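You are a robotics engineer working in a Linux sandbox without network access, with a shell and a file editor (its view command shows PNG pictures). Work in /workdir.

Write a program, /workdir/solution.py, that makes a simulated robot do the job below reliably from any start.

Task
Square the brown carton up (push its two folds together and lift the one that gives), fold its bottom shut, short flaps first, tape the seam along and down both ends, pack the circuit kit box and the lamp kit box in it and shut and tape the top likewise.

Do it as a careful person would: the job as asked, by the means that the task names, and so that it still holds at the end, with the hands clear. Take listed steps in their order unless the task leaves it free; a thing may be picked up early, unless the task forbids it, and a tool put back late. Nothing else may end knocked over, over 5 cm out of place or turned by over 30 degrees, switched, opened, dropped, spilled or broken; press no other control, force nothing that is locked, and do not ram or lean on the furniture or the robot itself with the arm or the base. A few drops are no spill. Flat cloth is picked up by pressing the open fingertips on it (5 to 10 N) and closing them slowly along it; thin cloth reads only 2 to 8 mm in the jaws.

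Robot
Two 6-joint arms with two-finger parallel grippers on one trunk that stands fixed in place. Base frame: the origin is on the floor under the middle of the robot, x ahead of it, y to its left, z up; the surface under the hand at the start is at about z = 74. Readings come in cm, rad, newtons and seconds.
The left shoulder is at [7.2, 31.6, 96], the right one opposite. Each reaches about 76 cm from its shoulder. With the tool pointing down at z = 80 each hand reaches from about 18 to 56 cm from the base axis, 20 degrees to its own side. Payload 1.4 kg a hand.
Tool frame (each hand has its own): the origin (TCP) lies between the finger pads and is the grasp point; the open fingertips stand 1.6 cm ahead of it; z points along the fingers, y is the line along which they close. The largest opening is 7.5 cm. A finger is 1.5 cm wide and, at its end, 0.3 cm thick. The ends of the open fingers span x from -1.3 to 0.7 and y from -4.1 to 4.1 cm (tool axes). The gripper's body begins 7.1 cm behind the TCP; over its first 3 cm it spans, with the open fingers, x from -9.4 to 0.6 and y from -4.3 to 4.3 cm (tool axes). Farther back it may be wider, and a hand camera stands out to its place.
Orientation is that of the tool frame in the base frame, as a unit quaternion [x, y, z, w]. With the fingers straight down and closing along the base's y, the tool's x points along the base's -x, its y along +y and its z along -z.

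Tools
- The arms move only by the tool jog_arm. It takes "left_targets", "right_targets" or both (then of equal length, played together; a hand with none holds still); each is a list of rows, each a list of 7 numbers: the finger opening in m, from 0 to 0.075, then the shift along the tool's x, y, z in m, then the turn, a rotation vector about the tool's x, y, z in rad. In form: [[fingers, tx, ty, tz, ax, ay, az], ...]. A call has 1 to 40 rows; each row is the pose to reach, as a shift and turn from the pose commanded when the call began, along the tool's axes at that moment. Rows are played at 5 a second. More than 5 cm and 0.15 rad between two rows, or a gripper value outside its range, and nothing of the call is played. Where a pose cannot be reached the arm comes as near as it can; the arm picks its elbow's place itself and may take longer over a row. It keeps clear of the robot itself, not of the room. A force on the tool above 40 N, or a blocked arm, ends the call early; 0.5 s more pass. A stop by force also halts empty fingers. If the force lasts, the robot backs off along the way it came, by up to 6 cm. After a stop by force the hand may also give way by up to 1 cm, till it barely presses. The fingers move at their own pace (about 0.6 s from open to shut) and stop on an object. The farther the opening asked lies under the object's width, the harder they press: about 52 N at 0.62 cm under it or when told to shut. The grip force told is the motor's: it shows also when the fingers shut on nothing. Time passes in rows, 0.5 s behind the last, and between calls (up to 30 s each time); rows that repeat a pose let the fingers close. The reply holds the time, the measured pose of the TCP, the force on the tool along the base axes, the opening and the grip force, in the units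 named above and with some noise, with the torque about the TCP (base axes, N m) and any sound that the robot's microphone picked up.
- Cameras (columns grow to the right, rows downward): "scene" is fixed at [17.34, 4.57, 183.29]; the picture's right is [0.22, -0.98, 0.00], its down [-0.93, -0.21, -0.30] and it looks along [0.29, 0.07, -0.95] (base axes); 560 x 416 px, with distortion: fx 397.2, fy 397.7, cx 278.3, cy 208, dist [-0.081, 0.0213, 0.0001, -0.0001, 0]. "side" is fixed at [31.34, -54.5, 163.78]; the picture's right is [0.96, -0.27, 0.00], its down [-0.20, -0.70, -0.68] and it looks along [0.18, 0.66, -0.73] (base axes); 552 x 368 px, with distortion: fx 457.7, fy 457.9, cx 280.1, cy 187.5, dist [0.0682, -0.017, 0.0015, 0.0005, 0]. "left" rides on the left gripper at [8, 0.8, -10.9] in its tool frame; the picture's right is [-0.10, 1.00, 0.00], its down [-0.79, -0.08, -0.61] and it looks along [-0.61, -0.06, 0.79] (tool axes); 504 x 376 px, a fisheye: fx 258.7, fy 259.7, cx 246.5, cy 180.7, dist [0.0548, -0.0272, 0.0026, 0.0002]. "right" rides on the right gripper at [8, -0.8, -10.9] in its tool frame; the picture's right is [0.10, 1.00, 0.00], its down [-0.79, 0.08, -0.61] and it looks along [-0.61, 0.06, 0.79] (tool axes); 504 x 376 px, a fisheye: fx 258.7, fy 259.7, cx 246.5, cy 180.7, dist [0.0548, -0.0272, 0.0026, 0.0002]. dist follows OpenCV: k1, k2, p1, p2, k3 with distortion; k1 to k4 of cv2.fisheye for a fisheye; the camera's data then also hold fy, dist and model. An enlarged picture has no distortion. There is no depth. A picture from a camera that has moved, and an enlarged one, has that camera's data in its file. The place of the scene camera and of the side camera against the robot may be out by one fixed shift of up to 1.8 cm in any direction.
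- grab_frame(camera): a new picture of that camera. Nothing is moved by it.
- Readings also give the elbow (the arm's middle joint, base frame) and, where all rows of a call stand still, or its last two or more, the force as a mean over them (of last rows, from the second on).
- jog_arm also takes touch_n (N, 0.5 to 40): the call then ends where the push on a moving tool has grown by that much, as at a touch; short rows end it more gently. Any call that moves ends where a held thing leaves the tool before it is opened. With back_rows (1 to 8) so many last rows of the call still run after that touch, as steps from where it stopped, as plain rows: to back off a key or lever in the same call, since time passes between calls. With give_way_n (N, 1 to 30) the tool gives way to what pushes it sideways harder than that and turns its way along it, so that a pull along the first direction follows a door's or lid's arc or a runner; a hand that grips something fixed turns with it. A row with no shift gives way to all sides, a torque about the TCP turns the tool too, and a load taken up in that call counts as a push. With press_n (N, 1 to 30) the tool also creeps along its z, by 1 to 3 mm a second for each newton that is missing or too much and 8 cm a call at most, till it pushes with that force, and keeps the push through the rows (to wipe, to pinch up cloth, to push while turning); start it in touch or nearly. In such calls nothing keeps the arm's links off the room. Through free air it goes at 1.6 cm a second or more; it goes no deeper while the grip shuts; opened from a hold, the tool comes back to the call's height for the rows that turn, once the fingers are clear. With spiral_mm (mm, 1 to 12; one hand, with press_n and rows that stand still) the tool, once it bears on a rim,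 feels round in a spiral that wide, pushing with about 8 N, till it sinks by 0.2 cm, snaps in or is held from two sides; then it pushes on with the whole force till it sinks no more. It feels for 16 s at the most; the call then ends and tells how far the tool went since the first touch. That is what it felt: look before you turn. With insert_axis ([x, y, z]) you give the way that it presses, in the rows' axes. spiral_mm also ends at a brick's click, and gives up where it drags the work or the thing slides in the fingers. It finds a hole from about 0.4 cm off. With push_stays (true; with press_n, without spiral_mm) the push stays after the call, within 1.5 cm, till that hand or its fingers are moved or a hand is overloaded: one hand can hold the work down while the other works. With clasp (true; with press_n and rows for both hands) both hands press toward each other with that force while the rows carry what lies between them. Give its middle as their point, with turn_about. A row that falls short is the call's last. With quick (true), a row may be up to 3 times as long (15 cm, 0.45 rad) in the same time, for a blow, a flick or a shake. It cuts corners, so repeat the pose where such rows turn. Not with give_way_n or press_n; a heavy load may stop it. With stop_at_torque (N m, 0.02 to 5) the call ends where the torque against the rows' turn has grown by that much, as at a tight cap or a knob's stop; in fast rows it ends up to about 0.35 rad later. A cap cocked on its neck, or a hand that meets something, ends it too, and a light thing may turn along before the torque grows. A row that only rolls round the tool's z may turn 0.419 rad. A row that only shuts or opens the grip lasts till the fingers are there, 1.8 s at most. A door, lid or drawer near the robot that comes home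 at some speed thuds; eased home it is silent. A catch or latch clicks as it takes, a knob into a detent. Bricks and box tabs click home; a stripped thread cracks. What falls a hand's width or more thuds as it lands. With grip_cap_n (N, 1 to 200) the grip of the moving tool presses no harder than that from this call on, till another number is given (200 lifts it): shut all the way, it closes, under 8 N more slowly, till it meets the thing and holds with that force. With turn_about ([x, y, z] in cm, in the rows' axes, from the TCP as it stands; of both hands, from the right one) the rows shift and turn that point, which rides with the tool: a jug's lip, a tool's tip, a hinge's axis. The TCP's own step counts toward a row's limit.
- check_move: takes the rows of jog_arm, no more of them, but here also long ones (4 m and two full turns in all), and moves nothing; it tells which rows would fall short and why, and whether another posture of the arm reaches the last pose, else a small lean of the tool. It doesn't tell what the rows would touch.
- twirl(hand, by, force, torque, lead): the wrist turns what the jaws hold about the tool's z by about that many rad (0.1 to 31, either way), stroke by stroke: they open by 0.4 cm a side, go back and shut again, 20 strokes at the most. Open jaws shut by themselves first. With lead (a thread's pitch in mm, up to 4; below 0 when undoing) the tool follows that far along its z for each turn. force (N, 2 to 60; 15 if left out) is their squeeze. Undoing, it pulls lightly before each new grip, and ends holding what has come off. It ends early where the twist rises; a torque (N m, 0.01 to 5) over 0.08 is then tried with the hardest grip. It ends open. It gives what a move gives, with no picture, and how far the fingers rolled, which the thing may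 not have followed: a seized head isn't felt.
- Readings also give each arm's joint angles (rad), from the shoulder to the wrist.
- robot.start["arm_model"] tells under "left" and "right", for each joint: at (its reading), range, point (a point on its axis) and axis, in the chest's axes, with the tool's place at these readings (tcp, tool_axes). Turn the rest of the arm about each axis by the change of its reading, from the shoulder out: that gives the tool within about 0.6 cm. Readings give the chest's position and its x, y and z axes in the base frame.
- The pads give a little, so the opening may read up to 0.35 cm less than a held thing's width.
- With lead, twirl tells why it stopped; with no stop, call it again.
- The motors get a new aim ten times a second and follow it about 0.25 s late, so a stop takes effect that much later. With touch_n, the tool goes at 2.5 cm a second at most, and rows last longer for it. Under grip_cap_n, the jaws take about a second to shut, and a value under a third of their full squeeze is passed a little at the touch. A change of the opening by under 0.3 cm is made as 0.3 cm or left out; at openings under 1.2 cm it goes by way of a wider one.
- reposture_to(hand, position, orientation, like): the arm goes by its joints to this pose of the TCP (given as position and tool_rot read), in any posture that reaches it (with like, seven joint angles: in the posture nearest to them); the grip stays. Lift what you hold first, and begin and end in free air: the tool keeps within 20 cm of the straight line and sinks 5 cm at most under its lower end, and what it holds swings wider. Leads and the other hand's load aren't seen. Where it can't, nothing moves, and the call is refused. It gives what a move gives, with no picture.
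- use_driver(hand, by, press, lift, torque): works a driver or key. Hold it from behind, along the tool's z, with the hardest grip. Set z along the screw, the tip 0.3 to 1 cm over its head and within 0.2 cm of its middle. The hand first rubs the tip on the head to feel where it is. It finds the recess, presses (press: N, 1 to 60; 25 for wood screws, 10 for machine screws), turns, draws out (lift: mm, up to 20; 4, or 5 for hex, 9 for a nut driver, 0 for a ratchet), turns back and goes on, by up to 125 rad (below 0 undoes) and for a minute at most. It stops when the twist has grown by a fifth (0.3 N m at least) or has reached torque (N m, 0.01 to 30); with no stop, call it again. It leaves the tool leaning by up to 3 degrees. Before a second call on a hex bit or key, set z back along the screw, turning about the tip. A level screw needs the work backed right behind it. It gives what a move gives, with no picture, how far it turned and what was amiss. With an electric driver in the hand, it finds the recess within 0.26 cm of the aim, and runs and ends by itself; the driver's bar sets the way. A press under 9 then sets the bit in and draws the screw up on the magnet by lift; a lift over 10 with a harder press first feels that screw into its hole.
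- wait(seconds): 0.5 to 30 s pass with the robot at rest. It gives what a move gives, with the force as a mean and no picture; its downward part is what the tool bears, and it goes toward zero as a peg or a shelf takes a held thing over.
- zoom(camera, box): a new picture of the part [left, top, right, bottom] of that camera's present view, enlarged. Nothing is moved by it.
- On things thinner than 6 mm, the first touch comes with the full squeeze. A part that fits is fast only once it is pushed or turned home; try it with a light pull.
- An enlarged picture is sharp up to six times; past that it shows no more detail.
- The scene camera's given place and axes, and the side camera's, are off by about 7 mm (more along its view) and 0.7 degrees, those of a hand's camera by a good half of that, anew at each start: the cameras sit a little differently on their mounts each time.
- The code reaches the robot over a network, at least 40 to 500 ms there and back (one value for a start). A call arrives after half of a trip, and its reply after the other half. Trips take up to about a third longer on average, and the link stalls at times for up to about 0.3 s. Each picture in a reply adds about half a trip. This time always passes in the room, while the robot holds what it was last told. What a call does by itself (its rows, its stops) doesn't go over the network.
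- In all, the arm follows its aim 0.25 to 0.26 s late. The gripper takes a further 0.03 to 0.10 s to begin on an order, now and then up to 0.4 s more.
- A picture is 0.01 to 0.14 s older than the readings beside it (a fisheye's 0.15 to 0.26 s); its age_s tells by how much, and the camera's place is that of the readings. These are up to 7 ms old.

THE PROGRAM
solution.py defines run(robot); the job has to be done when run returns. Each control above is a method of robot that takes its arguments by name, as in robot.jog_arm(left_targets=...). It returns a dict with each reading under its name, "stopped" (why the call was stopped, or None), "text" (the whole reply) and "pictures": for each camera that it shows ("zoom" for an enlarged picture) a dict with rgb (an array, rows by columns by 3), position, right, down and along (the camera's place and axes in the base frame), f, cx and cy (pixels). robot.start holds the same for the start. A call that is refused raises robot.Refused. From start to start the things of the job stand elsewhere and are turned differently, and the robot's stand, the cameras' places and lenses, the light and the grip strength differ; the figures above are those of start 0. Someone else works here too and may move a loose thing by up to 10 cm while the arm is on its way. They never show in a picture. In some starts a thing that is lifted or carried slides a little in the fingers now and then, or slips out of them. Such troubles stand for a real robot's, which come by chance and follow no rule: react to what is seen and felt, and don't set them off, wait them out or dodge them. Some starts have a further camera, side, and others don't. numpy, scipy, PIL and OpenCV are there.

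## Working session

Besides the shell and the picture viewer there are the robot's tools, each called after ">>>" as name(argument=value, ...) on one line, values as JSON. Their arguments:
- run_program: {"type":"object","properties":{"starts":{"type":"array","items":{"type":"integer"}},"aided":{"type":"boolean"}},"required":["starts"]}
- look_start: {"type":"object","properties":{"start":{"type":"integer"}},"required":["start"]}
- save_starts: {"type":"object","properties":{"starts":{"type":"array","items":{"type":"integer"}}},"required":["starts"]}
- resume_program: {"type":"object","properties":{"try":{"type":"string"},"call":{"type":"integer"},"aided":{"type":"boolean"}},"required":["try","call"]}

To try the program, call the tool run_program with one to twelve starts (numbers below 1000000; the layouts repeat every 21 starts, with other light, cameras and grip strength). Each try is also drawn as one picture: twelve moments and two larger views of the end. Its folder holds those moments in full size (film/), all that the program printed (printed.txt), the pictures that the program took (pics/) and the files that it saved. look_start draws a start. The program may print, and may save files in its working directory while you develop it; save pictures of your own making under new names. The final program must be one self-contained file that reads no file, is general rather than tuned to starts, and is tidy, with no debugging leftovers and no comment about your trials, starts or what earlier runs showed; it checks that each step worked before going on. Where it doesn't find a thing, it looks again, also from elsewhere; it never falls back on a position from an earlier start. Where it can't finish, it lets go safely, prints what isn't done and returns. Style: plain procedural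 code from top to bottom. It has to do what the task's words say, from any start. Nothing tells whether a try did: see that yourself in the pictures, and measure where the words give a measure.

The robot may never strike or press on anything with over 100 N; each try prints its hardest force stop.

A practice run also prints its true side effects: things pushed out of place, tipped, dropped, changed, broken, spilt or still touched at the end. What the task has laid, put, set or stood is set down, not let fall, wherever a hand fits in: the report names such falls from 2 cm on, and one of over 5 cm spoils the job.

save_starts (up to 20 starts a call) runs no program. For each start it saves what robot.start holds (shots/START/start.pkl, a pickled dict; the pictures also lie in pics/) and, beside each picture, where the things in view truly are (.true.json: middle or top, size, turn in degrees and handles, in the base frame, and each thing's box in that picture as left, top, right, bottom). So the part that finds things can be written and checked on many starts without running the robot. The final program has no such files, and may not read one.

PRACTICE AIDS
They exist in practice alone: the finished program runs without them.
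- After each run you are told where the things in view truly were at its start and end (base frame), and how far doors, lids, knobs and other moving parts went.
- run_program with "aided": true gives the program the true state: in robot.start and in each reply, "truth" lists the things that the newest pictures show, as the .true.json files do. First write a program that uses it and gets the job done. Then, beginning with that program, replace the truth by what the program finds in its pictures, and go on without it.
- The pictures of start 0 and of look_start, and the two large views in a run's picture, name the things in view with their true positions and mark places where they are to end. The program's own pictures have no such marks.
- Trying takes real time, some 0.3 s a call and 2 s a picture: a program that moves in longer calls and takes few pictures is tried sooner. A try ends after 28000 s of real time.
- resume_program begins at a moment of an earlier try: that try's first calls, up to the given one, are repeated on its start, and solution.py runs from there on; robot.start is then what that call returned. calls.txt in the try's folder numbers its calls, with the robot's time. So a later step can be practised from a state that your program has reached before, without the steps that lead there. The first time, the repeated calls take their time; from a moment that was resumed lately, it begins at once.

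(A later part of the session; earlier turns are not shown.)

```bash
cd /workdir && cat src/sight.py
```

```text
# ---------------------------------------------------------------- seeing

MOUNT = {camera: np.eye(4) for camera in ("left", "right", "scene")}
TINT = {}
GREEN = np.array([-0.21, -0.145])
COLOUR = {"card": (0.22, -0.33), "yellow": (0.1, -0.9), "purple": (0.4, 0.33), "red": (0.8, -0.1), "orange": (0.35, -0.85)}
WIDE = np.array([[400.0, 0, 560], [0, 400, 340], [0, 0, 1]])
GRID = np.mgrid[15:105:0.5, -75:75:0.5].transpose(1, 2, 0)
PARK = (24, 48, 99, 0, 85, 0)
VIEWS = [(30, 28, 103, -35, 20, -100), (45, 12, 95, -100, 20, -100), (45, 18, 90, -95, 58, 0), (55, 30, 90, 20, 40, -70),
         (27, 17, 90, 15, 60, 25), (48, 15, 95, -5, 20, 100), (45, 12, 90, -40, 20, 100), (25, 20, 90, -10, 80, 90)]


def block(low, high):
    """The six faces of a cuboid."""
    cube = [np.roll([s, a, b], k) for k in range(3) for s in (-1, 1) for a, b in ((-1, -1), (-1, 1), (1, 1), (1, -1))]
    return (np.add(low, high) + np.reshape(cube, (6, 4, 3)) * np.subtract(high, low)) / 2


def drum(x, y, radius, low, high):
    """The faces of an upright cylinder."""
    half = radius * np.tan(np.pi / 16)
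    return np.vstack([at(frame([x, y, 0], rot("z", a)), block([-radius, -half, low], [radius, half, high])) for a in np.arange(0, 180, 22.5)])


KIT = block([-7.95, -2.35, 0], [7.95, 2.35, 6.45])
SHAPES = {
    "carton": {"card": np.vstack([block([-18.4, -12.7, 0], [3.5, 12.7, 0.35]), block([3.5, -12.45, 0.3], [18.4, 12.45, 0.7]),
                                       block([-18.4, -12.45, 0.35], [-3.5, 12.45, 0.8]), block([-3.5, -12.7, 0.9], [18.4, 12.7, 1.25])])},
    "circuit kit box": {"purple": KIT},
    "lamp kit box": {"yellow": KIT},
    "tape gun": {"orange": drum(-10.7, 6.2, 5.3, 0.6, 5.4), "red": block([-29.5, 2.6, 1.4], [-16.8, 4.6, 4.5])},
}
PLACE = {}


def placed(x, y, yaw, z=0.0):
    return frame([x, y, TABLE + z], rot("z", yaw))


def place_of(T):
    return np.array([T[0, 3], T[1, 3], np.degrees(np.arctan2(T[1, 0], T[0, 0]))])


def moved(shape, place):
    return [(colour, at(placed(*place), faces)) for colour, faces in shape.items()]


def mirrored(hand, x, y, z, heading, down, roll):
    """A pose that is written for the left hand, for either hand."""
    side = 1 if hand == "left" else -1
    return frame([x, side * y, z], tool(side * heading, down, side * roll))


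def lens(shot):
    return np.array([[shot["f"], 0, shot["cx"]], [0, shot.get("fy", shot["f"]), shot["cy"]], [0, 0, 1]])


def given_pose(shot):
    return frame(shot["position"], Rotation.from_matrix(np.column_stack([shot["right"], shot["down"], shot["along"]])).as_matrix())


def eye(picture):
    """Where the camera of a picture truly stood."""
    camera = picture["camera"]
    carrier = true_pose(camera, picture["q"]) if camera in HANDS else np.eye(4)
    return carrier @ picture["seat"] @ MOUNT[camera]


def project(picture, points):
    p = at(inv(picture["eye"]), points) @ picture["lens"].T
    return np.clip(p[..., :2] / np.maximum(p[..., 2:], 1e-3), -1e4, 1e4)


def look(camera="scene", centre=None, reach=25.0):
    """A new picture without distortion: of a hand's camera, of the whole scene, or of the scene round a point."""
    if camera in HANDS:
        shot = call("grab_frame", camera=camera)["pictures"][camera]
        rgb = cv2.fisheye.undistortImage(shot["rgb"], lens(shot), np.array(shot["dist"], float), Knew=WIDE, new_size=(1120, 700))
        picture = {"rgb": rgb, "lens": WIDE, "seat": inv(ARM[camera]["read"]) @ given_pose(shot), "q": ARM[camera]["q"]}
    else:
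        whole = STATE["scene"]
        box = size = np.array([0, 0, *whole["size"]])
        if centre is not None:
            middle = project({"eye": given_pose(whole), "lens": lens(whole)}, centre)
            half = whole["f"] * reach / np.linalg.norm(np.subtract(centre, whole["position"]))
            middle = np.clip(middle, half / 2, size[2:] - half / 2)
            box = np.clip(np.r_[middle - half, middle + half], 0, np.tile(size[2:], 2))
        shot = call("zoom", camera=camera, box=[int(b) for b in box])["pictures"]["zoom"]
        picture = {"rgb": shot["rgb"], "lens": lens(shot), "seat": given_pose(shot)}
    logs = np.log(cv2.GaussianBlur(picture["rgb"].astype(np.float32), (0, 0), 1.0) + 4)
    picture.update(camera=camera, chroma=logs[..., ::2] - logs[..., 1:2])
    picture["eye"] = eye(picture)
    return picture


def learn_tints(pictures):
    """Each camera's colour cast, from how it shows the green table."""
    for camera in {p["camera"] for p in pictures}:
        colours = np.vstack([p["chroma"][::4, ::4][p["rgb"][::4, ::4, 1] > 45] for p in pictures if p["camera"] == camera])
        TINT[camera] = np.median(colours[colours[:, 0] < np.percentile(colours[:, 0], 8) + 0.06], axis=0) - GREEN


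def likeness(picture, colour):
    """+1 where a picture shows a colour, -1 where it shows the table, 0 elsewhere."""
    if colour not in picture:
        axis = np.array(COLOUR[colour]) - GREEN
        x = picture["chroma"] - TINT[picture["camera"]] - GREEN
        along, beside = x @ (axis / (axis @ axis)), x @ unit([axis[1], -axis[0]])
        near = (np.abs(beside) < 0.11 + 0.12 * np.clip(along, 0, 2) * np.linalg.norm(axis)) & (along < 2) & (picture["rgb"].max(2) > 12)
        picture[colour] = (np.clip(2 * along - 1, -1, 1) * near).astype(np.float32)
    return picture[colour]


def sample(picture, colour, points):
    """The likeness to a colour that a picture shows at a two-dimensional array of points."""
    return cv2.remap(likeness(picture, colour), project(picture, points).astype(np.float32), None, cv2.INTER_LINEAR)


def top_view(picture, colour, height):
    return sample(picture, colour, np.dstack([GRID, np.full(GRID.shape[:2], TABLE + height)]))


def search(pictures, shape, yaws):
    """The place on the table where the footprint of a shape suits the pictures best."""
    views = {colour: sum(top_view(p, colour, 0.7 * faces[..., 2].max()) for p in pictures) for colour, faces in shape.items()}
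    best = (-np.inf,)
    for yaw in yaws:
        score = 0
        for colour, faces in moved(shape, (0, 0, yaw)):
            inside = np.zeros((129, 129), np.float32)
            for quad in faces:
                cv2.fillConvexPoly(inside, np.rint(2 * quad[:, 1::-1] + 64).astype(np.int32), 1)
            ring = cv2.dilate(inside, np.ones((9, 9))) - inside
            score = score + cv2.filter2D(views[colour], -1, inside / inside.sum() - 0.5 * ring / ring.sum(), borderType=cv2.BORDER_CONSTANT)
        best = max(best, (score.max(), *GRID.reshape(-1, 2)[score.argmax()], yaw))
    return np.array(best[1:])


def dots(faces):
    """Points along the sides of faces."""
    s = np.linspace(0.05, 0.95, 10)[:, None, None, None]
    return (faces * (1 - s) + np.roll(faces, -1, axis=1) * s).reshape(-1, 3)


def outline(picture, colour, faces, reach):
    """The dots of some faces that are seen on their outline, the outward normals there, how far out the outline is seen
    (in pixels) and how many dots nothing else hides."""
    corners, points = project(picture, faces), project(picture, dots(faces))
    size = np.array(picture["rgb"].shape[1::-1])
    ahead = (at(inv(picture["eye"]), faces)[..., 2] > 3).all(1)
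    mask = np.zeros(size[::-1], np.float32)
    for quad in corners[ahead]:
        cv2.fillConvexPoly(mask, (16 * quad).astype(np.int32), 1, shift=4)
    side = np.roll(corners, -1, axis=1) - corners
    normal = side[..., ::-1] * [1, -1] / (np.linalg.norm(side, axis=2, keepdims=True) + 1e-9)
    normal *= np.sign((normal * (corners - corners.mean(1, keepdims=True))).sum(2, keepdims=True)) * ahead[:, None, None]
    normal = np.tile(normal.reshape(-1, 2), (10, 1))

    def profile(image, index, steps):
        xy = (points[index, None] + normal[index, None] * steps[:, None]).astype(np.float32)
        return cv2.remap(image, xy, None, cv2.INTER_LINEAR) if len(index) else xy[..., 0]

    index = np.flatnonzero(((points > 2) & (points < size - 3)).all(1) & normal.any(1))
    index = index[profile(mask, index, np.array([1.5, 5.0])).max(1) < 0.3]
    index = index[np.unique((points[index] // 7) @ [1, 1000], return_index=True)[1]]
    sums = np.pad(profile(likeness(picture, colour), index, np.arange(-reach - 5, reach + 5) + 0.5).cumsum(1), ((0, 0), (1, 0)))
    inner, outer = sums[:, 5:-5] - sums[:, :-10], sums[:, 10:] - sums[:, 5:-5]
    best = (inner - outer - 0.02 * np.abs(np.arange(-reach, reach + 1))).argmax(1)
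    plain = (np.abs(sums[:, reach + 4] - sums[:, reach]) > 2.2) & (np.abs(sums[:, reach + 10] - sums[:, reach + 6]) > 2.2)
    inner, outer = inner[np.arange(len(best)), best], outer[np.arange(len(best)), best]
    seen = (inner > 1.8) & (outer < -1.8)
    return index[seen], normal[index[seen]], (best - reach + (inner + outer) / 2)[seen], np.sum(seen | plain)


def fit(pictures, model, guess, spread, reaches=(40, 25, 15, 8, 5)):
    """Fit the numbers of a model, which gives colours and faces, to the outlines in some pictures.

    Gives the numbers, their uncertainties and the share of the outlines that is seen where the model has it.
    """
    values, spread = np.array(guess, float), np.array(spread, float)

    def across(values, found):
        points = [dots(faces) for _, faces in model(values)]
        return np.concatenate([(project(p, P[f[0]]) * f[1]).sum(1) for (p, P), f in zip(itertools.product(pictures, points), found)])

    for reach in reaches:
        found = [outline(p, *part, reach) for p, part in itertools.product(pictures, model(values))]
        off, now = np.concatenate([f[2] for f in found]), across(values, found)
        J = 100 * np.array([across(values + d, found) - now for d in np.diag(spread / 100)]).T
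        change = np.zeros(len(values))
        for _ in range(5):
            weighted = J.T * 0.15 / ((reach / 5) ** 2 + (off - J @ change) ** 2)
            doubt = np.linalg.inv(weighted @ J + np.eye(len(values)))
            change = doubt @ (weighted @ off - (values - guess) / spread)
        values += change * spread
    model(values)
    return values, np.sqrt(np.diag(doubt)) * spread, np.sum(np.abs(off - J @ change) < 2.5) / max(1, sum(f[3] for f in found))


def locate(pictures, shape, guess):
    """The place of a shape near a guess, or None if the pictures do not bear it out."""
    place, doubt, share = fit(pictures, lambda v: moved(shape, v), guess, [5, 5, 15])
    if os.environ.get("V") or share < .65: print("  locate", list(shape), f1(doubt, 2), round(share, 2)) #D
    return place if share > 0.5 and (doubt < [0.25, 0.25, 1.3]).all() else None


def survey(picture):
    """Map how far each place on the table is from its edge, or from anything on it but the things of the job."""
    free = (top_view(picture, "card", 0) < -0.3).astype(np.uint8)
    taken, lens_at = np.zeros_like(free), picture["eye"][:3, 3]
    for name, place in PLACE.items():
        points = np.vstack([faces for _, faces in moved(SHAPES[name], place)]).reshape(-1, 3) - lens_at
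        shadow = lens_at + points * (TABLE - lens_at[2]) / points[:, 2:]
        cv2.fillConvexPoly(taken, cv2.convexHull(np.rint(2 * (shadow[:, :2] - GRID[0, 0])[:, ::-1]).astype(np.int32)), 1)
    table = cv2.fillConvexPoly(np.zeros_like(free), cv2.convexHull(cv2.findNonZero(cv2.erode(free, np.ones((5, 5))))), 1)
    free = cv2.medianBlur(free | cv2.dilate(taken, np.ones((5, 5))) & cv2.dilate(table, np.ones((5, 5))), 5)
    STATE["room"] = (cv2.distanceTransform(free, cv2.DIST_L2, 5) - cv2.distanceTransform(1 - free, cv2.DIST_L2, 5)) / 2


def rim(T, x, y):
    """Points round a level rectangle with these half sizes."""
    return at(T, [[a * x, b * y, 0] for a in (-1, -0.5, 0, 0.5, 1) for b in (-1, 0, 1)])


def room(points):
    """How far the outermost of some points is inside the free part of the table."""
    index = np.clip(np.rint(2 * (points[:, :2] - GRID[0, 0])).astype(int), 0, np.array(GRID.shape[:2]) - 1)
    return STATE["room"][index[:, 0], index[:, 1]].min()


def set_errors(errors, pictures):
    """Put errors into the model: per arm those of its joints, stand and camera, then the scene camera's and the table's height."""
    for hand, e in zip(HANDS, errors[:36].reshape(2, 3, 6)):
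        ARM[hand].update(zero=e[0].copy(), stand=frame(BASE[hand] + errors[42] * UP) @ twist(e[1]) @ frame(-BASE[hand]))
        MOUNT[hand] = twist(e[2])
    MOUNT["scene"] = twist(errors[36:42])
    for picture in pictures:
        picture["eye"] = eye(picture)


def adjust(pictures, names):
    """Fit the errors of the arms and cameras, and the places of some things, to the pictures."""
    def model(values):
        set_errors(values[:43], pictures)
        return [part for name, place in zip(names, values[43:].reshape(-1, 3)) for part in moved(SHAPES[name], place)]

    arm = [0.045] * 6 + [0.5, 0.5, 0.3, 0.007, 0.007, 0.002] + [0.3] * 3 + [0.008] * 3
    spread = arm * 2 + [1.3] * 3 + [0.014] * 3 + [0.7] + [4, 4, 8] * len(names)
    values, _, share = fit(pictures, model, np.r_[np.zeros(43), np.ravel([PLACE[name] for name in names])], spread, (80, 50, 30, 20, 12, 8, 5, 4))
    PLACE.update(zip(names, values[43:].reshape(-1, 3)))
    return share


# ---------------------------------------------------------------- getting about

def bounds(name, place=None):
    """The pose and half sizes of the box round a thing."""
    points = np.vstack(list(SHAPES[name].values())).reshape(-1, 3)
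    low, high = points.min(0), points.max(0)
    return placed(*(PLACE[name] if place is None else place)) @ frame((low + high) / 2), (high - low) / 2


def look_at(name, place=None):
    box, half = bounds(name, place)
    return look("scene", box[:3, 3], np.linalg.norm(half) + 7)


def boxes_of(name):
    if name != "tape gun":
        return [bounds(name)]
    parts = (([-10.7, 6.2], [4.9, 4.9]), ([-22, 3.6], [7.5, 1.2]), ([-4, 1.5], [5.5, 3]))
    return [(placed(*PLACE[name]) @ frame([*middle, 2.9]), np.array([*half, 2.9])) for middle, half in parts]


def obstacles(*but):
    return [box for name in PLACE if name not in but for box in boxes_of(name)]


def distance(points, boxes):
    """How far the nearest of some points is from the nearest of some boxes."""
    return min([np.inf] + [gap_to(np.c_[points, np.zeros(len(points))], *box).min() for box in boxes])


def raised(hand, T, by):
    """A pose lifted by that much, or as near to it as the arm gets."""
    return true_pose(hand, np.clip(reading_for(hand, frame(by * UP) @ T)[0], LOW + 0.1, HIGH - 0.1)) if by else T


def travel(left=None, right=None, but=()):
    """Bring hands to (pose, opening) through free air, over whatever stands in the way."""
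    ways = {}
    for hand, goal in zip(HANDS, (left, right)):
        if goal is not None:
            (B, opening), A, routes = goal, ARM[hand]["aim"], []
            for up, down in sorted(itertools.product((0, 4, 9, 15), repeat=2), key=sum):
                route = [raised(hand, A, up)] + swing(hand, raised(hand, A, up), raised(hand, B, down), 8)
                routes.append((min(clear(hand, T, max(opening, ARM[hand]["grip"]), obstacles(*but)) for T in route), route))
                if routes[-1][0] > 2.5:
                    break
            route = max(routes, key=lambda r: r[0])[1]
            ways[hand] = [route[0]] + [(T, opening) for T in route[1:] + [B]]
    return move(**ways, step=4.2, turn=0.125, hold=1, fresh=True)


def park(*hands):
    travel(**{hand: (mirrored(hand, *PARK), 0) for hand in hands})


def find(name, hands=HANDS):
    """Look for a thing: where it was, then all over the table, then with the given hands out of the way and through their cameras."""
    shape, yaws = SHAPES[name], np.arange(-180, 180 if name == "tape gun" else 0, 6)
    last = PLACE.get(name)
    for stage in range(4):
        if stage == 0 and last is not None:
            place = locate([look_at(name)], shape, last)
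        else:
            pictures = []
            if stage == 3:
                for view in VIEWS[2:5]:
                    travel(**{hand: (raised(hand, mirrored(hand, *view), 4), 0) for hand in hands})
                    pictures += [look(hand) for hand in hands]
            if stage >= 2 and hands:
                park(*hands)
            guess = search(pictures + [look()], shape, yaws)
            place = locate(pictures + [look_at(name, guess)], shape, guess)
        if place is not None:
            if name != "tape gun":
                place[2] += 180 * np.round(((-90 if last is None else last[2]) - place[2]) / 180)
            PLACE[name] = place
            return placed(*place)
    raise Stuck(f"the {name} is not to be seen")


def calibrate():
    """Find the things, and the errors of the arms and cameras, by looking at the things from many sides."""
    names = ["carton", "circuit kit box", "lamp kit box"]
    park(*HANDS)
    for _ in range(3):
        pictures = [look()]
        learn_tints(pictures)
        for name in names:
            pictures.append(look("scene", find(name)[:3, 3], 26 if name == "carton" else 16))
        for views in zip(VIEWS, VIEWS[::-1]):
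            move(**{hand: swing(hand, ARM[hand]["aim"], mirrored(hand, *view), 6) for hand, view in zip(HANDS, views)}, step=4.5, turn=0.14, hold=2)
            pictures += [look(hand) for hand in HANDS]
        park(*HANDS)
        before = [PLACE[name] for name in names]
        if max(np.abs(at(find(name), [8, 0, 0]) - at(placed(*place), [8, 0, 0])).max() for name, place in zip(names, before)) > 0.6:
            continue
        learn_tints(pictures)
        share = adjust(pictures, names)
        for hand, arm in ARM.items():
            arm.update(pose=true_pose(hand, arm["q"]), aim=true_pose(hand, joints(hand, arm["sent"])[0]))
        if share > 0.5:
            gun = locate(pictures, SHAPES["tape gun"], search(pictures, SHAPES["tape gun"], range(-180, 180, 6)))
            PLACE["tape gun"] = gun if gun is not None else place_of(find("tape gun"))
            survey(pictures[0])
            return
    raise Stuck("the cameras do not agree on where the things are")


def begin(robot):
    whole = robot.start["pictures"]["scene"]
    STATE.update(robot=robot, packed=[], scene={**whole, "rgb": None, "size": whole["rgb"].shape[1::-1]})
    note(robot.start)
    for hand in HANDS:
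        adopt(hand)
        ARM[hand]["grip"] = ARM[hand]["gap"]
```

```bash
cd /workdir && cat src/dev.py src/kits.py src/square.py
```

```text
import time, pickle, builtins, os
np.set_printoptions(precision=2, suppress=True, linewidth=150)
LOG = open("log.txt", "a"); DRY = bool(os.environ.get("DRY"))
def print(*a): builtins.print(*a, file=LOG, flush=True)
PICS = False; S = STATE; KEPT = ("ARM", "MOUNT", "TINT", "PLACE", "SHAPES")
def f1(v, n=1): return ",".join(f"{x:.{n}f}" for x in v)
def seen(r):
    if "truth" in r:
        S.setdefault("truth", {}).update({t["name"]: t for t in r["truth"]})
        if r.get("pictures"): S["seen"] = {t["name"] for t in r["truth"]}
_begin, _call, _play, _find, _calibrate, _look = begin, call, play, find, calibrate, look
def begin(robot):
    if RESUME:
        import base64
        st = pickle.loads(base64.b64decode(RESUME))
        for k in KEPT: globals()[k].update(st.pop(k))
        for k in list(PLACE):
            if k not in st["placed"]: del PLACE[k]
        S.update(st, robot=robot)
        if not DRY: note(robot.start)
    else: S.update(n=0); _begin(robot)
    seen(robot.start)
def record():
    with open("states.pkl", "ab") as f: pickle.dump({**{k: v for k, v in S.items() if k != "robot"}, **{k: globals()[k] for k in KEPT}, "placed": list(PLACE)}, f)
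def call(name, **kw):
    record(); S["n"] += 1
    r = _call(name, **kw); seen(r)
    for h in HANDS:
        if h + "_ft_torque" in r: ARM[h]["torque"] = np.array(r[h + "_ft_torque"])
    if r.get("heard") and "rip" not in str(r["heard"]): print(f"[{S['n']}] heard", r["heard"])
    if r.get("stopped") and "as was asked" not in r["stopped"]: print(f"[{S['n']}] STOP", r["stopped"][:150])
    return r
def play(path, options):
    for h, rows in path.items():
        m = min(margin(h, r["aim"]) for r in rows); c = min(clear(h, r["aim"], r["grip"], [b for n in PLACE if n not in ("carton", S.get("busy")) for b in boxes_of(n)]) for r in rows)
        if m < 1 or c < 0.3: print(f"!! [{S['n']}] {h} margin {m:.1f} clear {c:.1f}", np.degrees(reading_for(h, min((r["aim"] for r in rows), key=lambda T: margin(h, T)))[0]).round())
    n = len(next(iter(path.values())))
    g = min(hand_gap(a["sent"], b["sent"], a["grip"], b["grip"]) for a, b in zip(*(path.get(h, [ARM[h]] * n) for h in HANDS)))
    if g < 3.1: print(f"!! [{S['n']}] hands {g:.1f}")
    return _play(path, options)
def find(name, hands=HANDS):
    if DRY: return placed(*PLACE[name])
    n = S["n"]; old = PLACE.get(name); T = _find(name, hands)
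    if S["n"] - n > 1 and old is not None: print(f"[{S['n']}] find {name} took {S['n'] - n} calls", f1(old), "->", f1(PLACE[name]))
    return T
_locate = locate
def locate(p, s, g): return np.array(g, float) if DRY else _locate(p, s, g)
def look(*a, **k): return None if DRY else _look(*a, **k)
def calibrate():
    if DRY:
        L = pickle.load(open("/workdir/layouts.pkl", "rb"))[int(os.environ["DRY"]) % 21]; PLACE.update(L["places"]); S["room"] = L["room"]; park(*HANDS); return
    _calibrate(); print(f"[{S['n']}] calibrated", *(f1(np.degrees(ARM[h]["zero"])) for h in HANDS), *map(f1, PLACE.values()))
    if "brown carton back wall" in S.get("truth", {}):
        b = S["truth"]["brown carton back wall"]; y = np.degrees(np.arctan2(b["axis"][1], b["axis"][0])) + 90
        S["G"] = placed(*PLACE["carton"]) @ frame([7.5, 0, 0], rot("z", .55)) @ inv(placed(*b["centre"][:2], y))
def mine(p): return at(S.get("G", np.eye(4)), p)
def show(tag="", hands=HANDS):
    out = f"[{S['n']}] {tag} "
    for h in hands:
        h = {"l": "left", "r": "right"}.get(h, h); a = ARM[h]
        out += f"{h[0].upper()} {f1(a['pose'][:3,3])} e{f1(miss(h))}/{np.degrees(apart(a['pose'],a['aim'])[1]):.0f} F{f1(a['force'],0)} g{a['gap']:.1f} "
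    print(out)
def parts(tag=""):
    T = S.get("truth", {})
    if "brown carton" not in T: return
    g = lambda n: f"{T['brown carton ' + n]['now']:.0f}" if 'brown carton ' + n in S.get("seen", T) else "-"
    c = T["brown carton"]
    print(f"[{S['n']}] {tag}", f"c {f1(cframe()[0])} y{c['yaw']:.0f} t{c['tilt']}", "wall", g("right wall"), g("left wall"),
          *(e[0] + "(lrfb) " + " ".join(g(f"{s} {e} flap") for s in ("left", "right", "front", "back")) for e in ("bottom", "top")))
def cframe():
    a, b = S["truth"]["brown carton"], S["truth"]["brown carton back wall"]
    return mine((np.array(a["centre"]) + b["centre"]) / 2), a["yaw"]
def snap(tag="", P=None, rad=24):
    if DRY: return
    if PICS: look("scene", bounds("carton")[0][:3, 3] if P is None else P, rad)
    parts(tag)
def gun_true(W):
    g = S["truth"]["red tape gun"]; c, h = (at(inv(W), mine(p)) for p in (g["centre"], g["handles"][0]))
    d = h - c; l = np.degrees(np.arctan2(d[0], d[2])) - 9.8; G = gun_at(np.eye(4), 0, 0, l)
    r = c - at(G, [-14.15, 5.2, 0]); r[1] = c[1] - d[1] * 14.15 / 9.3
    m = inv(deck()) @ ARM["right"]["pose"] @ inv(STATE["grasp"])
    return f"roller true {f1(r)} l{l:.0f} read {f1(m[:3,3])} l{np.degrees(np.arctan2(-m[0,0],-m[2,0])):.0f}"
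def glook(tag, cam=None, s=-11, rad=10):
    if DRY: return
    W = deck()
    if PICS: look("scene", at(W, [0, 0, 3]), 26)
    if "red tape gun" not in S.get("truth", {}): print(f"[{S['n']}] {tag} {f1(roller(W))}", S["heard"][S.get("told", 0):]); S["told"] = len(S["heard"]); return
    if cam and PICS: look2(cam, at(W, [s, 0, -2]), rad)
    c, y = cframe(); V = placed(*c[:2], y, S["top"]); V = V if V[:3, 0] @ W[:3, 0] > 0 else V @ frame([0, 0, 0], rot("z", 180))
    print(f"[{S['n']}] {tag} {gun_true(V)} F{f1(ARM['right']['force'] @ W[:3, :3], 0)} dc{f1(at(inv(W), c)[:2])} z{c[2]:.1f} y{y:.0f}", S["heard"][S.get("told", 0):]); S["told"] = len(S["heard"])
def look2(cam, P, rad):
    if DRY: return
    w = SIDE0 or S["robot"].start.get("pictures", {}).get("side")
    if not w: return
    m = project({"eye": given_pose(w), "lens": lens(w)}, P); h = w["f"] * rad / np.linalg.norm(np.subtract(P, w["position"]))
    try: call("zoom", camera="side", box=[int(v) for v in np.clip(np.r_[m - h, m + h], 0, [552, 368] * 2)])
    except S["robot"].Refused: pass


# ---------------------------------------------------------------- kit boxes

KITS = ("circuit kit box", "lamp kit box")


def expect(condition, trouble):
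    if not condition:
        raise Stuck(trouble)


def confirm(name, hand):
    """Look at a thing from a hand that hovers over it; tell whether it is still where it was."""
    seen = [locate([picture], SHAPES[name], PLACE[name]) for picture in (look_at(name), look(hand))]
    print("  confirm", name, *(None if place is None else f1(place - PLACE[name], 2) for place in seen)) #D
    seen = [place for place in seen if place is not None]
    if not seen or (np.abs(seen - PLACE[name]) > [2, 2, 10]).any():
        return False
    PLACE[name] = seen[-1]
    return True


def take(hand, name, grasp, opening, width, squeeze):
    """Close a hand on a thing that lies on the table; tell whether it is held."""
    STATE.update(busy=name, width=width) #D
    travel(**{hand: (raised(hand, placed(*PLACE[name]) @ grasp, 7), opening)})
    if not confirm(name, hand):
        return False
    T = placed(*PLACE[name]) @ grasp
    move(**{hand: raised(hand, T, 5.5)}, step=1, hold=1, learn=[hand])
    stopped = move(**{hand: T}, step=0.8, hold=1, touch_n=22)
    if not stopped:
        settle(hand, rounds=1, within=0.3)
        move(**{hand: (T, 0)}, hold=6, grip_cap_n=squeeze)
        show("gripped", [hand]) #D
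        if abs(ARM[hand]["gap"] - width) < 0.6:
            ARM[hand]["held"] = {"name": name, "grasp": grasp, "opening": opening}
            return True
        move(**{hand: (T, opening)}, hold=3)
    move(**{hand: raised(hand, T, 7)}, step=1.5, fresh=True, grip_cap_n=200)
    return False


def let_go(hand, opening, rise=7):
    T = ARM[hand]["aim"]
    ARM[hand].update(load=(0.0, np.zeros(3)), held=None)
    move(**{hand: T})
    move(**{hand: (T, opening)}, hold=3)
    move(**{hand: raised(hand, T, rise)}, step=1.5, fresh=True, grip_cap_n=200)
    STATE.update(busy=None, width=0) #D


def put_back(hand, place=None):
    """Set down what a hand holds at a place, or else where it was taken from."""
    held = ARM[hand]["held"]
    place = PLACE[held["name"]] if place is None else place
    P = placed(*place) @ held["grasp"]
    move(**{hand: swing(hand, ARM[hand]["aim"], raised(hand, P, 14)) + [frame(2.5 * UP) @ P]}, hold=1, fresh=True)
    settle(hand, rounds=2)
    move(**{hand: frame(-0.2 * UP) @ P}, step=0.5, hold=1)
    let_go(hand, held["opening"], 12)
    PLACE[held["name"]] = place


def after_drop(hand):
    """Take a hand that has lost its load up and away, without closing it on anything."""
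    print("DROPPED", S["n"], f1(ARM[hand]["pose"][:3, 3])) #D
    move(**{hand: (raised(hand, ARM[hand]["aim"], 8), 6)}, step=1.5, fresh=True, grip_cap_n=200)
    STATE.update(busy=None, width=0) #D
    park(hand)


def kit_grasp(flip, pitch, along):
    return frame([0, 0, 0], rot("z", flip)) @ frame([along, 0, 3.9 + max(0, 38 - pitch) / 8], tool(0, pitch))


def take_kit(hand, name, grasp):
    """Grip a kit box, gently enough not to crush it; tell whether it is held."""
    if take(hand, name, grasp, 7.3, 4.7, 30):
        ARM[hand]["load"] = (2.0, inv(grasp)[:3, 3])
    return bool(ARM[hand].get("held"))


def kit_rim(T):
    return rim(T @ frame(3 * UP), 8, 2.4)


def kit_way(name, place, hand, grasp):
    """A kit box's straight way to a place, and the least height at which it and the hand pass over everything."""
    way = [placed(*(PLACE[name] + s * (place - PLACE[name]))) for s in np.linspace(0, 1, 9)]
    others = obstacles(name)
    for height in (2.5, 8.5, 20):
        over = [frame(height * UP) @ T for T in way]
        if min(distance(rim(T, 8, 2.4), others) for T in over) > 1.2 and min(clear(hand, T @ grasp, 5, others) for T in over[1:-1]) > 1:
            break
    return way, height


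def relay(name, hand, unfit):
    """The best grasp and new place by which one hand can set a kit box down elsewhere, and how good they are."""
    A, others = placed(*PLACE[name]), obstacles(name)
    grasps = [((90 - pitch) / 15 + abs(along) / 2, kit_grasp(flip, pitch, along))
              for flip in (0, 180) for pitch in (85, 70, 55, 45, 35, 28) for along in (0, -3, -5.5, -7)]
    grasp, easy = choose(grasps, lambda g, least: ease(hand, [A @ g, frame(3 * UP) @ A @ g], 7.5, others, least))
    if easy < 0:
        return -np.inf, hand, grasp, None

    def score(place, least):
        B, least = placed(*place), max(least, -150)
        fits = min(5 * room(kit_rim(B)), 4 * distance(kit_rim(B), others) - 4)
        if fits > max(least, 0):
            fits = min(fits, ease(hand, [B @ grasp], 7.5, others, max(least, 0)))
        if fits <= max(least, 0):
            return -np.inf
        fits -= unfit(place)
        return fits - (kit_way(name, place, hand, grasp)[1] / 5) ** 2 if fits > least else fits

    turned = place_of(A @ frame([0, 0, 0], grasp[:3, :3] @ TOOL0.T))[2]
    options = []
    for x, y in itertools.product(range(30, 72, 3), range(-60, 62, 3)):
        outward = np.degrees(np.arctan2(y - BASE[hand][1], x - BASE[hand][0]))
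        for turn in ((outward + off - turned + 180) % 360 - 180 for off in (0, -25, 25, -50, 50)):
            options.append((np.hypot(*(A[:2, 3] - [x, y])) / 8 + abs(turn) / 90, np.array([x, y, PLACE[name][2] + turn])))
    place, fits = choose(options, score)
    return fits + min(easy, 6), hand, grasp, place


def shift_kit(name, unfit):
    """Carry a kit box low over the table, to the place that unfit(place) finds least fault with."""
    find(name)
    fits, hand, grasp, place = max((relay(name, hand, unfit) for hand in HANDS), key=lambda plan: plan[0])
    expect(place is not None, f"the {name} cannot be moved")
    print("shift", name, hand, f1(PLACE[name]), "->", f1(place), "margin", round(fits), "h", kit_way(name, place, hand, grasp)[1], "p", round(np.degrees(np.arcsin(-grasp[2, 2])))) #D
    if take_kit(hand, name, grasp):
        way, height = kit_way(name, place, hand, grasp)
        try:
            move(**{hand: [raised(hand, T @ grasp, height) for T in way] + [raised(hand, way[-1] @ grasp, 1.2)]}, step=2, hold=1, fresh=True)
            show("carried", [hand]) #D
            move(**{hand: raised(hand, way[-1] @ grasp, -0.1)}, step=0.5, hold=1, learn=[hand])
            let_go(hand, 7.3)
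            PLACE[name] = place
        except Dropped:
            after_drop(hand)
    park(hand)
    find(name)


# ---------------------------------------------------------------- squaring up

OUTER_PAD = np.array([0.6, -3.75, 1.6])
SIGN = {"left": -1, "right": 1}


def on_sheet(C, hand, spot, height, press=0.0):
    """Shut fingertips on a spot of the flat carton, the hand on its side so that they do not slip."""
    point = at(C, [*spot[:2], height])
    heading = np.degrees(np.arctan2(*(point - BASE[hand])[1::-1]))
    return tip(point, tool(heading + spot[2], 48, 90 * SIGN[hand])), 0, -press * UP


def backstop(C, x, height, push=0.0):
    """The left fingertips by the left fold."""
    return C @ tip([x, -2, height], tool(35, 48, -90), (-0.9, 0, 1.6)), 0, push * C[:3, 0]


def cage(C, x, height, tilt, push=0.0, press=0.0):
    """The open right hand with one pad by the right fold and the other fingertip over the back wall."""
    return C @ tip([x, -2, height], rot("y", tilt) @ tool(90, 65), OUTER_PAD), 7.5, C[:3, :3] @ [-push, 0, -press], OUTER_PAD


def opened(C, angle, push=0.0, press=0.0):
    a = np.radians(angle)
    return cage(C, 3.2 + 15 * np.cos(a) + 0.3 * np.sin(a), 15 * np.sin(a) - 0.8, 15, push, press)


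def backstop_poses(C):
    return [backstop(C, x, h)[0] for x, h in ((-18, 0.4), (-21, 1.5), (-26, 9))]


def in_the_way(box, place):
    """By how much a box is too near the flat carton's way to a place, or the left hand there."""
    now, C = placed(*PLACE["carton"]), placed(*place)
    free = min(clear("left", T, 0, [box]) for T in backstop_poses(C))
    if sum(apart(now, C)) > 0.01:
        free = min([free] + [distance(rim(blend(now, C, s), 18.4, 12.7), [box]) + 1 for s in (0.5, 1)])
    return max(0, 1.5 - free)


def squaring_place():
    """Where the flat carton is best squared up: where it lies, unless a place nearby is much better."""
    now = PLACE["carton"]
    near = [name for name in KITS if min(np.linalg.norm(PLACE[name][:2] - BASE[hand][:2]) for hand in HANDS) < 62]
    fixed = obstacles("carton", *near)

    def score(place, least):
        C = placed(*place)
        fits = min(5 * room(rim(C @ frame([0, 3.5, 0]), 18.4, 9.2)) + 5, 5 * distance(rim(C, 18.4, 12.7), fixed) + 3)
        if fits > least:
            fits = min(fits, ease("left", backstop_poses(C), 0, fixed, least))
        if fits > least:
            fits = min(fits, ease("right", [cage(C, 20, 1, 10)[0], opened(C, 90)[0], opened(C, 135)[0]], 7.5, fixed, least))
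        for out in (0, 6):
            if fits > least:
                fits = min(fits, out + ease("right", [frame(-out * C[:3, 1]) @ C @ LYING @ FIRST_PINCH], 4, fixed, least - out))
        return fits - 1.5 * sum(in_the_way(bounds(name), place) > 0.5 for name in near if fits > least)

    options = [(3 + np.hypot(x - now[0], y - now[1]) / 8 + abs(yaw - now[2]) / 30, (x, y, yaw))
               for x in range(42, 59, 2) for y in range(-26, 12, 2) for yaw in range(-135, -65, 7)]
    place, fits = choose([(0, tuple(now))] + options, score)
    print("square at", f1(now), "->", f1(place), "margin", round(fits)) #D
    return np.array(place, float)


def make_room(place):
    """Set aside the kit boxes that are in the way of the carton and of the left hand."""
    for _ in range(6):
        names = [name for name in KITS if in_the_way(bounds(name), place) > 0.7]
        if not names:
            return
        name = max(names, key=lambda name: np.linalg.norm(PLACE[name][:2] - place[:2]))
        shift_kit(name, lambda spot: 8 * in_the_way(bounds(name, spot), place))
    raise Stuck("the kit boxes could not be set aside")


def drag(place):
    """Slide the flat carton to a place under the fingertips."""
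    A, B, others = placed(*PLACE["carton"]), placed(*place), obstacles("carton")
    way, easy = [blend(A, B, s) for s in (0, 0.5, 1)], {}
    for hand in HANDS:
        for spot in itertools.product((-14, -8, 0, 8, 14), (-9, -3, 3, 9), (0, -20, 20)):
            easy[hand, spot] = ease(hand, [on_sheet(T, hand, spot, 0.8)[0] for T in way], 0, others, 0)

    def score(spots, least):
        worst = min(easy[key] for key in zip(HANDS, spots))
        for T in way:
            if worst > least:
                worst = min(worst, 5 * hand_gap(*(on_sheet(T, *key, 0.8)[0] for key in zip(HANDS, spots))) - 18)
        return worst

    pairs = itertools.product(*([spot for h, spot in easy if h == hand] for hand in HANDS))
    spots, worst = choose([(60 / np.hypot(a[0] - b[0], a[1] - b[1]) + abs(a[2] + 1j * b[2]) / 20 + np.hypot(a[0] + b[0], a[1] + b[1]) / 20, (a, b))
                           for a, b in pairs if b[0] - a[0] > 7], score)
    print("drag", spots, "margin", round(worst)) #D

    def both(T, *how):
        return {hand: on_sheet(T, hand, spot, *how) for hand, spot in zip(HANDS, spots)}

    travel(**{hand: point[:2] for hand, point in both(A, 5).items()})
    if not unmoved():
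        return
    move(**both(A, 1.5), step=1, hold=1)
    move(**both(A, 0.8, 10), step=0.5, hold=2, learn=HANDS)
    for s in np.linspace(0, 1, 3 + int(np.dot(apart(A, B), [1, 15]) / 5))[1:]:
        move(**both(blend(A, B, s), 0.8, 10), step=1, hold=1, learn=HANDS)
    settle(*HANDS, rounds=2)
    move(**both(B, 6), step=1, fresh=True)
    PLACE["carton"] = place
    park(*HANDS)


def open_up(C, height):
    """Push the folds together and lift the right one."""
    def span():
        return np.linalg.norm(at(ARM["left"]["pose"], [-0.9, 0, 1.6]) - at(ARM["right"]["pose"], OUTER_PAD))

    def tell(tag): print(S["n"], tag, 'L', f1(at(inv(C)@ARM['left']['pose'],[-.9,0,1.6]),2), 'R', f1(at(inv(C)@ARM['right']['pose'],OUTER_PAD),2), 'd', round(span(),2), 'F', f1(ARM['left']['force']@C[:3,:3],0), f1(ARM['right']['force']@C[:3,:3],0)) #D
    move(left=backstop(C, -19.5, 0.7), right=cage(C, 19.5, 1.2, 10), step=1, hold=1)
    move(left=backstop(C, -18.8, 0.35), right=cage(C, 18.8, height, 10), step=0.5, hold=1, learn=HANDS)
    settle(*HANDS, within=0.08)
    tell("near") #D
    move(left=backstop(C, -18.4, 0.35, 6), right=cage(C, 18.4, height, 10, 6), step=0.3, hold=2)
    tell("touch") #D
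    move(left=backstop(C, -18.4, 0.35, 18), right=cage(C, 18.4, height, 10, 18), step=0.4, hold=2)
    tell("squeeze"); snap() #D
    move(left=backstop(C, -18.4, 0.35, 25), right=cage(C, 18.1, 3.5, 10, 25, 2), step=0.4, hold=2)
    tell("lift"); snap() #D
    move(left=backstop(C, -18.4, 0.35, 25), right=cage(C, 16.9, 7, 10, 25, 4), step=0.4, hold=2)
    tell("lift"); snap() #D


def lean_over(C, start, seconds):
    """Press the walls on beyond upright and keep them there a while, so that they spring back to square."""
    def tell(tag): print(S["n"], tag, 'L', f1(at(inv(C)@ARM['left']['pose'],[-.9,0,1.6]),2), 'R', f1(at(inv(C)@ARM['right']['pose'],OUTER_PAD),2), 'F', f1(ARM['left']['force']@C[:3,:3],0), f1(ARM['right']['force']@C[:3,:3],0)) #D
    for angle, push in ((45, 13), (62, 8), (78, 5)):
        if angle > start + 8:
            move(left=backstop(C, -18.4, 0.35, push), right=[opened(C, a, push, 3) for a in (angle - 8, angle)], step=0.8, hold=1)
            tell(angle); snap() #D
    move(left=backstop(C, -18.4, 0.35, 4), right=opened(C, 88, 4, 16), step=0.6, hold=1)
    tell(88); snap() #D
    away = backstop(C, -26, 9)[0]
    move(left=[backstop(C, -21, 1.5), away] + swing("left", away, aside("left", raised("left", away, 9), 25), 3), fresh=True)
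    tell("left"); snap() #D
    for angle, rows in ((112, 2), (135, int(5 * seconds))):
        move(right=[opened(C, a, 4, 12) for a in (angle - 11, angle)], step=0.8, hold=rows)
        tell(angle); snap() #D
    move(right=[frame(0.04 * (135 - a) * UP) @ opened(C, a)[0] for a in (125, 110, 95, 85)], step=0.6, fresh=True)
    move(right=shifted("right", 5 * UP + 3 * C[:3, 0]))
    snap("end") #D


def take_hold(C, angle):
    """Bring both hands to the half-opened carton."""
    travel(left=backstop(C, -21, 3)[:2], right=(frame(4 * UP + 2 * C[:3, 0]) @ opened(C, angle)[0], 7.5))
    move(left=backstop(C, -19.5, 0.7), right=frame(UP + C[:3, 0]) @ opened(C, angle)[0], step=1, hold=1, learn=HANDS)
    move(left=backstop(C, -18.6, 0.35), right=opened(C, angle), step=0.5, hold=1, learn=HANDS)


def tube(angle):
    """The opened carton lying on its front wall, with its end walls at an angle to it."""
    lean = 15.2 * np.array([np.cos(np.radians(angle)), 0, np.sin(np.radians(angle))])
    corners = np.array([[-11.1, 0, 0.1], [11.1, 0, 0.1], [11.1, 0, 0.1] + lean, [-11.1, 0, 0.1] + lean])
    depth = np.array([0, 12.6, 0])
    return {"card": np.array([[p - depth, q - depth, q + depth, p + depth] for p, q in zip(corners, np.roll(corners, 1, axis=0))])}


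def wall_angle():
    """Look at the carton that lies on its front wall, and tell how far it is open; 0 if it lies flat."""
    if DRY: S["opens"] = S.get("opens", 0) + 1; PLACE["carton"], SHAPES["carton"] = PLACE["carton"], tube(88); return [60, 88][S["opens"] > 1 or not os.environ.get("TWICE")] #D
    picture = look("scene", placed(*PLACE["carton"], 7)[:3, 3], 30)
    fits = [fit([picture], lambda v: moved(tube(v[3]), v[:3]), [*PLACE["carton"], angle], [3, 3, 10, 15]) for angle in (90, 65, 40, 20)]
    values, doubt, share = max(fits, key=lambda f: f[2] * (f[1][:2].max() < 1.2))
    print("tube", f1(values), f1(doubt, 2), round(share, 2)) #D
    if share < 0.6 or values[3] < 12:
        return 0
    PLACE["carton"], SHAPES["carton"] = values[:3], tube(values[3])
    return values[3]


LYING = frame([-7.45, 0, 7.65])
FLAP_PINCH = frame([4, -9.5, 7.65], tool(135, 0, -90))
FIRST_PINCH = frame([4, -9.5, 7.65], rot("x", -20) @ tool(135, 0, -90))
UPENDED = frame(12.55 * UP, rot("x", -90))


def stand_up():
    """Take the lying carton by its uppermost bottom flap and stand it bottom up."""
    STATE["top"] = 17.8
    place, _ = folding_place(lambda place, least: ease("right", [placed(*place) @ UPENDED @ FLAP_PINCH @ frame([0, 0, back]) for back in (0, -5)], 3, [], least))
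    C = placed(*PLACE["carton"], 7.65)
    P = C @ FIRST_PINCH
    back = frame(0.8 * UP - 6 * C[:3, 1]) @ P
    travel(right=(back, 4))
    move(right=P, step=1.5, hold=1, learn=HANDS)
    show("at flap", "r") #D
    move(right=[(frame(2 * UP) @ P, 1.5), (frame(6 * UP) @ P, 0)], step=0.8, hold=2)
    show("pinch", "r"); snap() #D
    A, B = ARM["right"]["aim"] @ inv(FLAP_PINCH), placed(*place) @ UPENDED
    move(right=[frame((4 * np.sin(np.pi * s) ** 0.5 + 1.5 * s) * UP) @ blend(A, B, s) @ FLAP_PINCH for s in np.linspace(0.05, 0.999, 12)], hold=1, fresh=True)
    settle("right", rounds=2)
    show("turned", "r"); snap() #D
    move(right=B @ FLAP_PINCH, step=0.5, hold=1)
    move(right=(B @ FLAP_PINCH, 3), hold=2)
    move(right=B @ FLAP_PINCH @ frame([0, 0, -9]))
    PLACE["carton"] = np.array(place, float)
    set_carton(17.8, 0, 0, 0)
```

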